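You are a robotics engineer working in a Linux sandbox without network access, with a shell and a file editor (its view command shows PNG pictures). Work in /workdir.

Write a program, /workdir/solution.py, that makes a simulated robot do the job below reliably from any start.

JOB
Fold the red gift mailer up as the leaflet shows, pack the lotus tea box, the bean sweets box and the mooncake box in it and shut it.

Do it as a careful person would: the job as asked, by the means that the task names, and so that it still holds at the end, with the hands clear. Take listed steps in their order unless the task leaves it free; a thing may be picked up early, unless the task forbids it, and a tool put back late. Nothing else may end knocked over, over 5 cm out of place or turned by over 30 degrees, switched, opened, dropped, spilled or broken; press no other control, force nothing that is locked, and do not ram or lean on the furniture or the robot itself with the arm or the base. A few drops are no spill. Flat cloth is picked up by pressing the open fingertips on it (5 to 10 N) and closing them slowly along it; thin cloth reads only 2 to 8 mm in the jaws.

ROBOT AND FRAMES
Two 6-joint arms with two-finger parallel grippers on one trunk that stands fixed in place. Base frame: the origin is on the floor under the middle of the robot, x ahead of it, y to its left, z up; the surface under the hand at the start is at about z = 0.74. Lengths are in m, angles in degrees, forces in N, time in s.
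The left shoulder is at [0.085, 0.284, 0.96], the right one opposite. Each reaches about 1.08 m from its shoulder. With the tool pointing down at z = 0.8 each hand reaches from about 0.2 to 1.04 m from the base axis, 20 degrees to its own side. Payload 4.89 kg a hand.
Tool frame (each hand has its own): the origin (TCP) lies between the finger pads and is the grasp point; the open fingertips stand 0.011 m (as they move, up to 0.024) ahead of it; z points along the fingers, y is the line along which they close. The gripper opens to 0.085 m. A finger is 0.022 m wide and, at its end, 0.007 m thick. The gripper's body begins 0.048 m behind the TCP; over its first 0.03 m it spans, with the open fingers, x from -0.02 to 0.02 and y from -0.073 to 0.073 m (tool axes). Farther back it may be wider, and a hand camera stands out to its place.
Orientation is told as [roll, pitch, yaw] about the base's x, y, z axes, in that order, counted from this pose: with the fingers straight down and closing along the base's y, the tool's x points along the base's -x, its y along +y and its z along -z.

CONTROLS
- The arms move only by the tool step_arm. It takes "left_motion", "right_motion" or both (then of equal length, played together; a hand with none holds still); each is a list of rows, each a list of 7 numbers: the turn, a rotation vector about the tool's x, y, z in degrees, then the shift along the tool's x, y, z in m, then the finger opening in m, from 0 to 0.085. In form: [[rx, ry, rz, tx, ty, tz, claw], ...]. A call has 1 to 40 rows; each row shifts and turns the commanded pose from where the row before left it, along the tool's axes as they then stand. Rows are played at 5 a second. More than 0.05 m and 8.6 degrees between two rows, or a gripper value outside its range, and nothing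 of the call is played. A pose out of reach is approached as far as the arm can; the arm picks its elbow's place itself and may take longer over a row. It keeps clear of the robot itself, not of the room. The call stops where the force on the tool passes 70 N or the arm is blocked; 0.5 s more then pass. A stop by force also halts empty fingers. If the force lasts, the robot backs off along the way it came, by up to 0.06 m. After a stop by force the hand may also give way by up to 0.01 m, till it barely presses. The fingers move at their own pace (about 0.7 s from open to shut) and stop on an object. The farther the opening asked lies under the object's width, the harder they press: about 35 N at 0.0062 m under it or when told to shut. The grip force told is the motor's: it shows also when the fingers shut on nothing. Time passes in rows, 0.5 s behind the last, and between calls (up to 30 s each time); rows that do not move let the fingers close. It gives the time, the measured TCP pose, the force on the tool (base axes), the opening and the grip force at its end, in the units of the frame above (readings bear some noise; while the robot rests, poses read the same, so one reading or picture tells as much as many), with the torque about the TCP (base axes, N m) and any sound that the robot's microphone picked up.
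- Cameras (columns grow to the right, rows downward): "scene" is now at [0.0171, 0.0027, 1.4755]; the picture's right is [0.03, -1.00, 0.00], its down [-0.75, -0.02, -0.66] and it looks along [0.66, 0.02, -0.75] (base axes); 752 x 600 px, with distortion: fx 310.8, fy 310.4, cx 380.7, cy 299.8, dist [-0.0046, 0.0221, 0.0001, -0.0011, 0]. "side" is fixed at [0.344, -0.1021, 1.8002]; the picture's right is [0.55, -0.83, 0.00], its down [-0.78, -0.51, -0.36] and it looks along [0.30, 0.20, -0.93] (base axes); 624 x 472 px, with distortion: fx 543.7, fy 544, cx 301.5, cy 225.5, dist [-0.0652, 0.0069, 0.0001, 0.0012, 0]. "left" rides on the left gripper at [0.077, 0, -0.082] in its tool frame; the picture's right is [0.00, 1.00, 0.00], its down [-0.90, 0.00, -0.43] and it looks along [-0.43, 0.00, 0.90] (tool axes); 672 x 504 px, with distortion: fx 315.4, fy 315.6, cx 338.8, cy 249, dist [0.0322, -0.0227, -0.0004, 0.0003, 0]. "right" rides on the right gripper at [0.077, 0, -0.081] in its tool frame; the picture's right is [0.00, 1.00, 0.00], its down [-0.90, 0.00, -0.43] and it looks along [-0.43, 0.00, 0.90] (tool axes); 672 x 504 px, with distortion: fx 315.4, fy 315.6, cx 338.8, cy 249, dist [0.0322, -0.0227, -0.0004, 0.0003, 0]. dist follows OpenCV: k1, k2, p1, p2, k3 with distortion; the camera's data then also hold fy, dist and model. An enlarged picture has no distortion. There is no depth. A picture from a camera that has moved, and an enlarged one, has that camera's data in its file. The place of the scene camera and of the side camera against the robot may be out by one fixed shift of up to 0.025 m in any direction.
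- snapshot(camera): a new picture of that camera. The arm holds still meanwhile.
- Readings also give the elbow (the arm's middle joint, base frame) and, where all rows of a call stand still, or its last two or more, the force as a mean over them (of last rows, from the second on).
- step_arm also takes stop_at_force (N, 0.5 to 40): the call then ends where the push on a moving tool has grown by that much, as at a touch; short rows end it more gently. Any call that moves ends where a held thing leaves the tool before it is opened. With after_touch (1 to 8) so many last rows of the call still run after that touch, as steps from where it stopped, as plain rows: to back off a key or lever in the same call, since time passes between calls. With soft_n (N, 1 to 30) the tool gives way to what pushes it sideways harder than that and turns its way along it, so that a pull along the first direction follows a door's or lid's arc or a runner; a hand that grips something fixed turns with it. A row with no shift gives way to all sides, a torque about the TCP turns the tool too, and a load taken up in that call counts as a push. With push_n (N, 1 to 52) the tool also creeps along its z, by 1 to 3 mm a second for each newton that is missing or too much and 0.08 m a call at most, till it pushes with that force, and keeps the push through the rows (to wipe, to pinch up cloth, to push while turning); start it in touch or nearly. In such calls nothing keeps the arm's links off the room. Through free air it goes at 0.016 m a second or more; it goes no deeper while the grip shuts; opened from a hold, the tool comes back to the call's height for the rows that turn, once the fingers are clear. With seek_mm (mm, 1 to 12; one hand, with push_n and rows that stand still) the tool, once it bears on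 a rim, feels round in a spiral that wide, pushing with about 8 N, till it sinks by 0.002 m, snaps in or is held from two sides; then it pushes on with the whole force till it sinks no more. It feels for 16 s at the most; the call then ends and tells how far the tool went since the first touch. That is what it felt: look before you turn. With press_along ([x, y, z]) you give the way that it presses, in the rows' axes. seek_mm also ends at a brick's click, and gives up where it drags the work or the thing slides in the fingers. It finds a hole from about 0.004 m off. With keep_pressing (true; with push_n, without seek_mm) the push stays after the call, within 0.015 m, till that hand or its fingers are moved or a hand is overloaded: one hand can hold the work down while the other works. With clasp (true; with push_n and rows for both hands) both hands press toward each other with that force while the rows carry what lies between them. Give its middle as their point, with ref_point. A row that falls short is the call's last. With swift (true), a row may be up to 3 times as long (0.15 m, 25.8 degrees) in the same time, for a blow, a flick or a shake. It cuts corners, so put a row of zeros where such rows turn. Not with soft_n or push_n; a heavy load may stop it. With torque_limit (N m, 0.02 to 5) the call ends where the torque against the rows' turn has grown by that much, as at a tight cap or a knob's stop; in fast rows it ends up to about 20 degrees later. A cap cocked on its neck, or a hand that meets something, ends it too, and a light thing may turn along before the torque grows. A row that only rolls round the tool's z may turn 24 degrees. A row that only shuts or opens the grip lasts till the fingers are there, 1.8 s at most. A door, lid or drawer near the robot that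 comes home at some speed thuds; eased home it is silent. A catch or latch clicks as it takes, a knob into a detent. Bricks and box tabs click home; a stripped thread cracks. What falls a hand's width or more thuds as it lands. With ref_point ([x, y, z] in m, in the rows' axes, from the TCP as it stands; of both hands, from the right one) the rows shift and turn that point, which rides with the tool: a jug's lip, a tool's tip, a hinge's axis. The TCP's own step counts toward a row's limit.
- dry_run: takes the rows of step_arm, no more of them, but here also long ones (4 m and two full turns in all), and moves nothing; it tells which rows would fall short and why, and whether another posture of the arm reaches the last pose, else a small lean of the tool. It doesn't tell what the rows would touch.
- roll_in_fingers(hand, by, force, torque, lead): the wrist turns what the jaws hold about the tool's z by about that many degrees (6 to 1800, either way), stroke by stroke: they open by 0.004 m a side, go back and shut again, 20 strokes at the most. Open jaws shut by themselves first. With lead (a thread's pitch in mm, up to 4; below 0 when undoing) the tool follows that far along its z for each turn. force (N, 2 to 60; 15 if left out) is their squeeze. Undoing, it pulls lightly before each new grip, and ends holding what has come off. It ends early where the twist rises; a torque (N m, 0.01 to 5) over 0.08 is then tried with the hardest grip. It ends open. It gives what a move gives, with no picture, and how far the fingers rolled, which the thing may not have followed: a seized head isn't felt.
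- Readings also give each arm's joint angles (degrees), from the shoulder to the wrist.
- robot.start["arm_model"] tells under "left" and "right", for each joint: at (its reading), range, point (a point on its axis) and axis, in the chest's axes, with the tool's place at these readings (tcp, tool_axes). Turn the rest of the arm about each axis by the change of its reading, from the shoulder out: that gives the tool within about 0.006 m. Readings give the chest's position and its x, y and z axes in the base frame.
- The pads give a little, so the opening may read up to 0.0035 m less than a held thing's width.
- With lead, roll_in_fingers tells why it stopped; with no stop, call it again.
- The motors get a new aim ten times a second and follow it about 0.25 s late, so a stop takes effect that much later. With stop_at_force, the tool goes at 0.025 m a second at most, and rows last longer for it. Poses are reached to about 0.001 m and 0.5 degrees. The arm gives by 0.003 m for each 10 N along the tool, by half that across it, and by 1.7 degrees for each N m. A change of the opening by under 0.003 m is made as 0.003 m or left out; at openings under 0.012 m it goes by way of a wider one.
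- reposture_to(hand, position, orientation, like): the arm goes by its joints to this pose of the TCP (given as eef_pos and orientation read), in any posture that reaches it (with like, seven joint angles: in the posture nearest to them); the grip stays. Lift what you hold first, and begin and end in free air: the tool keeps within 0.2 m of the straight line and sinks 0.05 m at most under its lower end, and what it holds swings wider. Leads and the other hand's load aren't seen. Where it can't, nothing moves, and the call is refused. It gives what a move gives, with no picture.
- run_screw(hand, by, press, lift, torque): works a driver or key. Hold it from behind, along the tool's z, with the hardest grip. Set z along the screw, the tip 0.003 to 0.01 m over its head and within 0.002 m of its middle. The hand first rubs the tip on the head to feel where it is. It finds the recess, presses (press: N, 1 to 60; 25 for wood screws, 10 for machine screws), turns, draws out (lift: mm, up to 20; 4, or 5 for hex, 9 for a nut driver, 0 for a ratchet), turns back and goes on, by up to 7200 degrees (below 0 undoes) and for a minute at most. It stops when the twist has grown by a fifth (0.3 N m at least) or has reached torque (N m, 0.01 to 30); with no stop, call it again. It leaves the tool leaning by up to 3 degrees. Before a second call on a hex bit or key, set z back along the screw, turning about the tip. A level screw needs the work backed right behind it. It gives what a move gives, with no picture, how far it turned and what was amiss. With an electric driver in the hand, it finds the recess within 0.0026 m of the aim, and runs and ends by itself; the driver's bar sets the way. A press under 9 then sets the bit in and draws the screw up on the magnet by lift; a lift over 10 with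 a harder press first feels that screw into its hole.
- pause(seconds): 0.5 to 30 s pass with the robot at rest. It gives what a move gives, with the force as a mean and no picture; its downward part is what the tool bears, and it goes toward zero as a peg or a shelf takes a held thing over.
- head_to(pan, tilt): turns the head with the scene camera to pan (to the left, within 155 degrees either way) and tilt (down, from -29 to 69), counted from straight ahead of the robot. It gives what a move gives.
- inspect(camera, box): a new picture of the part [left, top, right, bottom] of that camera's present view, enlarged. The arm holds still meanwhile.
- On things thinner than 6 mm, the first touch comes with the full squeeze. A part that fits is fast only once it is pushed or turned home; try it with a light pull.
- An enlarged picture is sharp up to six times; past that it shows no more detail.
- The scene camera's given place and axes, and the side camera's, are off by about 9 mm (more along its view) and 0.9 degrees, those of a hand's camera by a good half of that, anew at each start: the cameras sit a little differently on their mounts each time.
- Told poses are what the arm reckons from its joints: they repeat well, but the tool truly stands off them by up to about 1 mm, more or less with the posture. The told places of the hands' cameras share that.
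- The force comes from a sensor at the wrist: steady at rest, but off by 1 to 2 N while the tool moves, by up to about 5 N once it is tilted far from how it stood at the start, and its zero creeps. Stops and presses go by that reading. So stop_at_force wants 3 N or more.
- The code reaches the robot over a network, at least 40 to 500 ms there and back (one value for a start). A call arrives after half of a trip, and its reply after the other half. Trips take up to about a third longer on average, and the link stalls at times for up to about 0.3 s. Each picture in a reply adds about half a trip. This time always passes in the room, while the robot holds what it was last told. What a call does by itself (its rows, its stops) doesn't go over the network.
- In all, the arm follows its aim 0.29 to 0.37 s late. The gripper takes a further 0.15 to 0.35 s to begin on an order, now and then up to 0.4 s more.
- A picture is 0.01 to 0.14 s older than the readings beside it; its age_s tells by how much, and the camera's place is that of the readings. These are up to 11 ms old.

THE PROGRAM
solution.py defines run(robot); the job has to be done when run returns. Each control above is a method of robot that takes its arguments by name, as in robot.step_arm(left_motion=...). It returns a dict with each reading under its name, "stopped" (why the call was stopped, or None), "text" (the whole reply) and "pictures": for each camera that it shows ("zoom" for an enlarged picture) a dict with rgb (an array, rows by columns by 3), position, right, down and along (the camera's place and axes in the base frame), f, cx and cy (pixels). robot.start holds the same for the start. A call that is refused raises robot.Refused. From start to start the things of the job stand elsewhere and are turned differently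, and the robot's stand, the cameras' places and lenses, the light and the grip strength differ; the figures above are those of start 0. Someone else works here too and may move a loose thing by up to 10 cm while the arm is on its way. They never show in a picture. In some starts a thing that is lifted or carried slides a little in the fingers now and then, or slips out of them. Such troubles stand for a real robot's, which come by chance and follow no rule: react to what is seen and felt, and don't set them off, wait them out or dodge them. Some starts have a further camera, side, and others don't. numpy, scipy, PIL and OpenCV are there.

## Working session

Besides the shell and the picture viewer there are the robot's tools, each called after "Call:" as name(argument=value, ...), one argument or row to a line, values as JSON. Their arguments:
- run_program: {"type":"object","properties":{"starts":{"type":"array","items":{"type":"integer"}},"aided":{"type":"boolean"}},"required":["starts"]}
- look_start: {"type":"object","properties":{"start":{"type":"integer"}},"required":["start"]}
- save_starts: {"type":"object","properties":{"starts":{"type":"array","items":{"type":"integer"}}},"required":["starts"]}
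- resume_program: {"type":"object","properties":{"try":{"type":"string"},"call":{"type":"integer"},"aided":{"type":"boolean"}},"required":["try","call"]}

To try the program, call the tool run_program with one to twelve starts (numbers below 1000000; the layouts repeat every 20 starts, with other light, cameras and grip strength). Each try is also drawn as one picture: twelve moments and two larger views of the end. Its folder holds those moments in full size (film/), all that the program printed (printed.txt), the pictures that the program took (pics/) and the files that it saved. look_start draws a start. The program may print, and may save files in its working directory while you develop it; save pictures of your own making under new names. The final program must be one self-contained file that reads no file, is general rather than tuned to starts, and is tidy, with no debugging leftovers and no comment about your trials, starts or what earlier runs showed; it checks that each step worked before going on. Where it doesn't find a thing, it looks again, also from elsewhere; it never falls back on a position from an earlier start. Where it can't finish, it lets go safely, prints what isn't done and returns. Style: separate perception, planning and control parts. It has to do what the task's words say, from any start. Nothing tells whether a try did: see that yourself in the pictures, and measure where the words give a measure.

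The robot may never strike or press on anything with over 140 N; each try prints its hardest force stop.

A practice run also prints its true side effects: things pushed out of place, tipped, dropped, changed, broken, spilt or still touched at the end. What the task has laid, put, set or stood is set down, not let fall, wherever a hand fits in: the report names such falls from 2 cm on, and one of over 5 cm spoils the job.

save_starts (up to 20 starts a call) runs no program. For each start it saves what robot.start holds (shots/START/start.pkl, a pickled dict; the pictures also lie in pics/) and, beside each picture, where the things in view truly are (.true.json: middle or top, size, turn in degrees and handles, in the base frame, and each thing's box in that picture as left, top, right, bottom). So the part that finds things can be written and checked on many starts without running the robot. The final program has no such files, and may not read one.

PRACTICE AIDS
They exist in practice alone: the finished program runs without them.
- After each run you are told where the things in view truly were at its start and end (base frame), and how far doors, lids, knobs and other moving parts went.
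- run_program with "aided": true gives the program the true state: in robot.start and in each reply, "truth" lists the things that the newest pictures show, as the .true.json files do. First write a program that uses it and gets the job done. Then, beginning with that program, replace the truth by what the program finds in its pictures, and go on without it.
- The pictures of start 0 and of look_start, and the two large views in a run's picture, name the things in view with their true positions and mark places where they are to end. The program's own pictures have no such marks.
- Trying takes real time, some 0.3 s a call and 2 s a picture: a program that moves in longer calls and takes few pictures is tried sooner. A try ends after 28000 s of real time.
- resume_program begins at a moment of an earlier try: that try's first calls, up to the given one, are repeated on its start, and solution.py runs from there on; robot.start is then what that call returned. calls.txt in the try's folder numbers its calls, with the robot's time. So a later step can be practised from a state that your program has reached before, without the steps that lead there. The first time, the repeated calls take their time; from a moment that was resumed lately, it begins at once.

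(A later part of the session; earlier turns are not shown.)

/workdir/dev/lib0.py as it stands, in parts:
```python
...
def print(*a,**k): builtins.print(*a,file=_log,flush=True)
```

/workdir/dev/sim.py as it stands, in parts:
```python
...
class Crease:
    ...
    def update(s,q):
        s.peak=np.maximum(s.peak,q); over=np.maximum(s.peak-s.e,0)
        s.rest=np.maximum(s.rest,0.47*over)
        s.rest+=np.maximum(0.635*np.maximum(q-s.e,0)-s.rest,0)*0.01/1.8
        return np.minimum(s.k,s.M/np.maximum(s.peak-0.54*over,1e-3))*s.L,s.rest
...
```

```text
truly, at the start (base frame, m): red gift mailer middle [0.651, 0.149, 0.741], turned -30.0 degrees; lotus tea box middle [0.636, -0.16, 0.75], turned 8.0 degrees; red gift mailer inside top [0.653, 0.152, 0.743], turned -30.0 degrees; bean sweets box middle [0.749, 0.554, 0.749], turned -145.0 degrees; mooncake box middle [0.603, 0.485, 0.751], turned 74.0 degrees; red gift mailer front wall middle [0.607, 0.073, 0.741], turned to 0.0 degrees (shut 90.0, open 0.0); red gift mailer right front ear middle [0.708, 0.016, 0.741], turned to -0.0 degrees (shut 90.0, open 0.0); red gift mailer left front ear middle [0.508, 0.131, 0.741], turned to -0.0 degrees (shut 90.0, open 0.0); red gift mailer right outer wall middle [0.759, 0.086, 0.741], turned to -0.0 degrees (shut 90.0, open 0.0); red gift mailer left lid wing middle [0.647, 0.353, 0.741], turned to 0.0 degrees (shut 90.0, open 0.0); red gift mailer left outer wall middle [0.543, 0.211, 0.741], turned to -0.0 degrees (shut 90.0, open 0.0); red gift mailer right wall top middle [0.79, 0.069, 0.741], turned to 0.0 degrees (shut 90.0, open 0.0); red gift mailer left wall top middle [0.512, 0.228, 0.741], turned to 0.0 degrees (shut 90.0, open 0.0); red gift mailer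 right inner wall middle [0.819, 0.052, 0.741], turned to 0.0 degrees (shut 90.0, open 0.0); red gift mailer left back ear middle [0.595, 0.281, 0.741], turned to 0.0 degrees (shut 90.0, open 0.0); red gift mailer left inner wall middle [0.483, 0.245, 0.741], turned to 0.0 degrees (shut 90.0, open 0.0)
truly, at the end (base frame, m): red gift mailer middle [0.584, -0.001, 0.741], turned -91.0 degrees; lotus tea box middle [0.584, -0.049, 0.753], turned -92.0 degrees; red gift mailer inside top [0.588, -0.001, 0.743], turned -91.0 degrees; bean sweets box middle [0.588, 0.051, 0.752], turned -90.0 degrees; mooncake box middle [0.587, 0.004, 0.754], turned 89.0 degrees; red gift mailer right wall top middle [0.583, -0.091, 0.805], turned to 81.3 degrees (shut 90.0, open 0.0); red gift mailer left wall top middle [0.585, 0.089, 0.805], turned to 81.0 degrees (shut 90.0, open 0.0); red gift mailer right front ear middle [0.551, -0.091, 0.772], turned to 89.5 degrees (shut 90.0, open 0.0); red gift mailer left front ear middle [0.553, 0.09, 0.772], turned to 89.5 degrees (shut 90.0, open 0.0); red gift mailer right outer wall middle [0.583, -0.094, 0.773], turned to 89.6 degrees (shut 90.0, open 0.0); red gift mailer right lid wing middle [0.584, -0.083, 0.779], turned to 89.7 degrees (shut 90.0, open 0.0); red gift mailer left outer wall middle [0.585, 0.093, 0.773], turned to 89.6 degrees (shut 90.0, open 0.0); red gift mailer right inner wall middle [0.583, -0.087, 0.775], turned to 98.0 degrees (shut 90.0, open 0.0); red gift mailer left lid wing middle [0.586, 0.081, 0.779], turned to 89.1 degrees (shut 90.0, open 0.0); red gift mailer left inner wall middle [0.585, 0.086, 0.775], turned to 98.2 degrees (shut 90.0, open 0.0); red gift mailer right back ear middle [0.614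, -0.091, 0.771], turned to 89.5 degrees (shut 90.0, open 0.0)
truly, parts that move: red gift mailer front wall turns from 90 (shut) to 0 (open) degrees: 0 at the start, -3.9 to 138 on the way, 89.4 at the end; red gift mailer right front ear turns from 90 (shut) to 0 (open) degrees: -0 at the start, -6.3 to 147.9 on the way, 89.5 at the end; red gift mailer left front ear turns from 90 (shut) to 0 (open) degrees: -0 at the start, -6.3 to 148 on the way, 89.5 at the end; red gift mailer right outer wall turns from 90 (shut) to 0 (open) degrees: -0 at the start, -0 to 90.4 on the way, 89.6 at the end; red gift mailer left lid wing turns from 90 (shut) to 0 (open) degrees: 0 at the start, 0 to 153.7 on the way, 89.1 at the end; red gift mailer left outer wall turns from 90 (shut) to 0 (open) degrees: -0 at the start, -0 to 90.4 on the way, 89.6 at the end; red gift mailer right wall top turns from 90 (shut) to 0 (open) degrees: 0 at the start, 0 to 99.5 on the way, 81.3 at the end; red gift mailer left wall top turns from 90 (shut) to 0 (open) degrees: 0 at the start, 0 to 98.9 on the way, 81 at the end

start 47: the program ran to its end; ended at 679 s after 333 calls; force stops 0; side effects: none; picture: runs/026_start47/film.png
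truly, at the start (base frame, m): red gift mailer middle [0.576, 0.024, 0.741], turned -36.0 degrees; lotus tea box middle [0.538, -0.237, 0.75], turned -128.0 degrees; red gift mailer inside top [0.578, 0.027, 0.743], turned -36.0 degrees; bean sweets box middle [0.803, 0.432, 0.749], turned 106.0 degrees; mooncake box middle [0.582, 0.359, 0.751], turned 10.0 degrees; red gift mailer right front ear middle [0.618, -0.114, 0.741], turned to -0.0 degrees (shut 90.0, open 0.0); red gift mailer front wall middle [0.524, -0.047, 0.741], turned to 0.0 degrees (shut 90.0, open 0.0); red gift mailer right outer wall middle [0.677, -0.05, 0.741], turned to -0.0 degrees (shut 90.0, open 0.0); red gift mailer right wall top middle [0.705, -0.07, 0.741], turned to 0.0 degrees (shut 90.0, open 0.0); red gift mailer left lid wing middle [0.594, 0.227, 0.741], turned to 0.0 degrees (shut 90.0, open 0.0); red gift mailer right inner wall middle [0.733, -0.09, 0.741], turned to 0.0 degrees (shut 90.0, open 0.0); red gift mailer left front ear middle [0.432, 0.021, 0.741], turned to -0.0 degrees (shut 90.0, open 0.0); red gift mailer left back ear middle [0.534, 0.161, 0.741], turned to 0.0 degrees (shut 90.0, open 0.0); red gift mailer left inner wall middle [0.419, 0.138, 0.741], turned to -0.0 degrees (shut 90.0, open 0.0); red gift mailer left wall top middle [0.447, 0.118, 0.741], turned to -0.0 degrees (shut 90.0, open 0.0); red gift mailer right back ear middle [0.72, 0.026, 0.741], turned to 0.0 degrees (shut 90.0, open 0.0)
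truly, at the end (base frame, m): red gift mailer middle [0.582, -0.003, 0.741], turned -92.0 degrees; lotus tea box middle [0.581, -0.051, 0.753], turned -94.0 degrees; red gift mailer inside top [0.586, -0.003, 0.743], turned -92.0 degrees; bean sweets box middle [0.587, 0.049, 0.752], turned 89.0 degrees; mooncake box middle [0.585, 0.001, 0.754], turned -3.0 degrees; red gift mailer right wall top middle [0.578, -0.093, 0.805], turned to 83.1 degrees (shut 90.0, open 0.0); red gift mailer left wall top middle [0.586, 0.087, 0.805], turned to 82.1 degrees (shut 90.0, open 0.0); red gift mailer left front ear middle [0.554, 0.088, 0.772], turned to 89.5 degrees (shut 90.0, open 0.0); red gift mailer right front ear middle [0.546, -0.092, 0.772], turned to 89.5 degrees (shut 90.0, open 0.0); red gift mailer right outer wall middle [0.578, -0.096, 0.773], turned to 89.6 degrees (shut 90.0, open 0.0); red gift mailer right lid wing middle [0.579, -0.085, 0.779], turned to 89.7 degrees (shut 90.0, open 0.0); red gift mailer left outer wall middle [0.586, 0.09, 0.773], turned to 89.6 degrees (shut 90.0, open 0.0); red gift mailer right inner wall middle [0.578, -0.089, 0.774], turned to 96.2 degrees (shut 90.0, open 0.0); red gift mailer left lid wing middle [0.586, 0.079, 0.779], turned to 89.1 degrees (shut 90.0, open 0.0); red gift mailer left inner wall middle [0.585, 0.083, 0.774], turned to 97.2 degrees (shut 90.0, open 0.0); red gift mailer right back ear middle [0.609, -0.094, 0.771], turned to 89.5 degrees (shut 90.0, open 0.0)
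truly, parts that move: red gift mailer right front ear turns from 90 (shut) to 0 (open) degrees: -0 at the start, -6.3 to 147.4 on the way, 89.5 at the end; red gift mailer front wall turns from 90 (shut) to 0 (open) degrees: 0 at the start, -4 to 137.9 on the way, 89.4 at the end; red gift mailer right outer wall turns from 90 (shut) to 0 (open) degrees: -0 at the start, -0 to 90.4 on the way, 89.6 at the end; red gift mailer right wall top turns from 90 (shut) to 0 (open) degrees: 0 at the start, 0 to 98.8 on the way, 83.1 at the end; red gift mailer left lid wing turns from 90 (shut) to 0 (open) degrees: 0 at the start, 0 to 153.9 on the way, 89.1 at the end; red gift mailer right inner wall turns from 90 (shut) to 0 (open) degrees: 0 at the start, 0 to 109.3 on the way, 96.2 at the end; red gift mailer left front ear turns from 90 (shut) to 0 (open) degrees: -0 at the start, -6.3 to 148.3 on the way, 89.5 at the end; red gift mailer left back ear turns from 90 (shut) to 0 (open) degrees: 0 at the start, -3.2 to 142.5 on the way, 89.5 at the end

start 49: the program ran to its end; ended at 760 s after 381 calls; force stops 0; side effects: none; picture: runs/026_start49/film.png
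truly, at the start (base frame, m): red gift mailer middle [0.578, -0.108, 0.741], turned -71.0 degrees; lotus tea box middle [0.623, -0.437, 0.75], turned -76.0 degrees; red gift mailer inside top [0.582, -0.107, 0.743], turned -71.0 degrees; bean sweets box middle [0.78, 0.144, 0.749], turned -135.0 degrees; mooncake box middle [0.586, 0.177, 0.751], turned 30.0 degrees; red gift mailer left lid wing middle [0.71, 0.048, 0.741], turned to 0.0 degrees (shut 90.0, open 0.0); red gift mailer right inner wall middle [0.64, -0.292, 0.741], turned to 0.0 degrees (shut 90.0, open 0.0); red gift mailer left back ear middle [0.623, 0.028, 0.741], turned to 0.0 degrees (shut 90.0, open 0.0); red gift mailer right wall top middle [0.629, -0.26, 0.741], turned to 0.0 degrees (shut 90.0, open 0.0); red gift mailer left inner wall middle [0.516, 0.076, 0.741], turned to 0.0 degrees (shut 90.0, open 0.0); red gift mailer right outer wall middle [0.618, -0.227, 0.741], turned to -0.0 degrees (shut 90.0, open 0.0); red gift mailer left wall top middle [0.527, 0.043, 0.741], turned to 0.0 degrees (shut 90.0, open 0.0); red gift mailer right back ear middle [0.697, -0.189, 0.741], turned to 0.0 degrees (shut 90.0, open 0.0); red gift mailer left outer wall middle [0.538, 0.01, 0.741], turned to -0.0 degrees (shut 90.0, open 0.0); red gift mailer right front ear middle [0.533, -0.245, 0.741], turned to -0.0 degrees (shut 90.0, open 0.0); red gift mailer lid middle [0.743, -0.052, 0.741], turned to -0.0 degrees (shut 90.0, open 0.0)
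truly, at the end (base frame, m): red gift mailer middle [0.581, -0.003, 0.741], turned -91.0 degrees; lotus tea box middle [0.58, -0.051, 0.753], turned -93.0 degrees; red gift mailer inside top [0.585, -0.003, 0.743], turned -91.0 degrees; bean sweets box middle [0.586, 0.048, 0.752], turned -91.0 degrees; mooncake box middle [0.584, -0.001, 0.754], turned 88.0 degrees; red gift mailer right wall top middle [0.579, -0.093, 0.805], turned to 83.2 degrees (shut 90.0, open 0.0); red gift mailer left wall top middle [0.583, 0.087, 0.805], turned to 81.9 degrees (shut 90.0, open 0.0); red gift mailer right front ear middle [0.547, -0.092, 0.772], turned to 89.5 degrees (shut 90.0, open 0.0); red gift mailer left front ear middle [0.551, 0.088, 0.772], turned to 89.5 degrees (shut 90.0, open 0.0); red gift mailer right outer wall middle [0.579, -0.097, 0.773], turned to 89.6 degrees (shut 90.0, open 0.0); red gift mailer left outer wall middle [0.583, 0.09, 0.773], turned to 89.6 degrees (shut 90.0, open 0.0); red gift mailer right lid wing middle [0.581, -0.085, 0.779], turned to 89.8 degrees (shut 90.0, open 0.0); red gift mailer right inner wall middle [0.579, -0.089, 0.774], turned to 96.1 degrees (shut 90.0, open 0.0); red gift mailer left lid wing middle [0.584, 0.079, 0.779], turned to 89.9 degrees (shut 90.0, open 0.0); red gift mailer left inner wall middle [0.583, 0.083, 0.774], turned to 97.3 degrees (shut 90.0, open 0.0); red gift mailer right back ear middle [0.61, -0.094, 0.771], turned to 89.5 degrees (shut 90.0, open 0.0)
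truly, parts that move: red gift mailer left lid wing turns from 90 (shut) to 0 (open) degrees: 0 at the start, 0 to 155.1 on the way, 89.9 at the end; red gift mailer right inner wall turns from 90 (shut) to 0 (open) degrees: 0 at the start, 0 to 110.3 on the way, 96.1 at the end; red gift mailer left back ear turns from 90 (shut) to 0 (open) degrees: 0 at the start, -3.1 to 141.9 on the way, 89.5 at the end; red gift mailer right wall top turns from 90 (shut) to 0 (open) degrees: 0 at the start, 0 to 99.1 on the way, 83.2 at the end; red gift mailer left inner wall turns from 90 (shut) to 0 (open) degrees: 0 at the start, 0 to 108.5 on the way, 97.3 at the end; red gift mailer right outer wall turns from 90 (shut) to 0 (open) degrees: -0 at the start, -0 to 90.4 on the way, 89.6 at the end; red gift mailer left wall top turns from 90 (shut) to 0 (open) degrees: 0 at the start, 0 to 99.2 on the way, 81.9 at the end; red gift mailer right back ear turns from 90 (shut) to 0 (open) degrees: 0 at the start, -1.2 to 141.3 on the way, 89.5 at the end

start 51: the program ran to its end; ended at 860 s after 370 calls; force stops 0; side effects: none; picture: runs/026_start51/film.png
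truly, at the start (base frame, m): red gift mailer middle [0.667, -0.017, 0.741], turned 135.0 degrees; lotus tea box middle [0.58, -0.418, 0.75], turned -64.0 degrees; red gift mailer inside top [0.664, -0.02, 0.743], turned 135.0 degrees; bean sweets box middle [0.654, 0.218, 0.749], turned 159.0 degrees; mooncake box middle [0.502, 0.283, 0.751], turned -100.0 degrees; red gift mailer tuck flap middle [0.485, -0.199, 0.741], turned to -0.0 degrees (shut 90.0, open 0.0); red gift mailer lid middle [0.543, -0.14, 0.741], turned to -0.0 degrees (shut 90.0, open 0.0); red gift mailer left lid wing middle [0.618, -0.215, 0.741], turned to 0.0 degrees (shut 90.0, open 0.0); red gift mailer right lid wing middle [0.469, -0.066, 0.741], turned to 0.0 degrees (shut 90.0, open 0.0); red gift mailer back wall middle [0.604, -0.079, 0.741], turned to -0.0 degrees (shut 90.0, open 0.0); red gift mailer left back ear middle [0.687, -0.16, 0.741], turned to 0.0 degrees (shut 90.0, open 0.0); red gift mailer right back ear middle [0.524, 0.003, 0.741], turned to 0.0 degrees (shut 90.0, open 0.0); red gift mailer right inner wall middle [0.529, 0.12, 0.741], turned to 0.0 degrees (shut 90.0, open 0.0); red gift mailer left outer wall middle [0.755, -0.106, 0.741], turned to -0.0 degrees (shut 90.0, open 0.0); red gift mailer right wall top middle [0.554, 0.096, 0.741], turned to 0.0 degrees (shut 90.0, open 0.0); red gift mailer left wall top middle [0.78, -0.13, 0.741], turned to 0.0 degrees (shut 90.0, open 0.0)
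truly, at the end (base frame, m): red gift mailer middle [0.576, 0.0, 0.741], turned -91.0 degrees; lotus tea box middle [0.575, -0.049, 0.753], turned -93.0 degrees; red gift mailer inside top [0.58, 0.0, 0.743], turned -91.0 degrees; bean sweets box middle [0.581, 0.052, 0.752], turned 90.0 degrees; mooncake box middle [0.578, 0.003, 0.754], turned -91.0 degrees; red gift mailer right wall top middle [0.574, -0.09, 0.805], turned to 84.7 degrees (shut 90.0, open 0.0); red gift mailer left wall top middle [0.578, 0.09, 0.805], turned to 82.3 degrees (shut 90.0, open 0.0); red gift mailer left front ear middle [0.546, 0.091, 0.772], turned to 89.5 degrees (shut 90.0, open 0.0); red gift mailer right front ear middle [0.543, -0.089, 0.772], turned to 89.5 degrees (shut 90.0, open 0.0); red gift mailer right outer wall middle [0.574, -0.093, 0.773], turned to 89.6 degrees (shut 90.0, open 0.0); red gift mailer left outer wall middle [0.578, 0.094, 0.773], turned to 89.6 degrees (shut 90.0, open 0.0); red gift mailer right lid wing middle [0.576, -0.082, 0.779], turned to 89.8 degrees (shut 90.0, open 0.0); red gift mailer left lid wing middle [0.579, 0.082, 0.779], turned to 89.4 degrees (shut 90.0, open 0.0); red gift mailer right inner wall middle [0.575, -0.086, 0.774], turned to 94.6 degrees (shut 90.0, open 0.0); red gift mailer left inner wall middle [0.578, 0.086, 0.774], turned to 97.0 degrees (shut 90.0, open 0.0); red gift mailer right back ear middle [0.605, -0.091, 0.771], turned to 89.5 degrees (shut 90.0, open 0.0)
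truly, parts that move: red gift mailer tuck flap turns from 90 (shut) to 0 (open) degrees: -0 at the start, -0 to 117.1 on the way, 88.1 at the end; red gift mailer lid turns from 90 (shut) to 0 (open) degrees: -0 at the start, -4 to 91.5 on the way, 91.5 at the end; red gift mailer left lid wing turns from 90 (shut) to 0 (open) degrees: 0 at the start, 0 to 153.9 on the way, 89.4 at the end; red gift mailer right lid wing turns from 90 (shut) to 0 (open) degrees: 0 at the start, 0 to 154.7 on the way, 89.8 at the end; red gift mailer back wall turns from 90 (shut) to 0 (open) degrees: -0 at the start, -0 to 91.2 on the way, 90.9 at the end; red gift mailer left back ear turns from 90 (shut) to 0 (open) degrees: 0 at the start, -2.9 to 141.4 on the way, 89.5 at the end; red gift mailer right back ear turns from 90 (shut) to 0 (open) degrees: 0 at the start, -1.2 to 143.8 on the way, 89.5 at the end; red gift mailer right inner wall turns from 90 (shut) to 0 (open) degrees: 0 at the start, 0 to 110.2 on the way, 94.6 at the end
```

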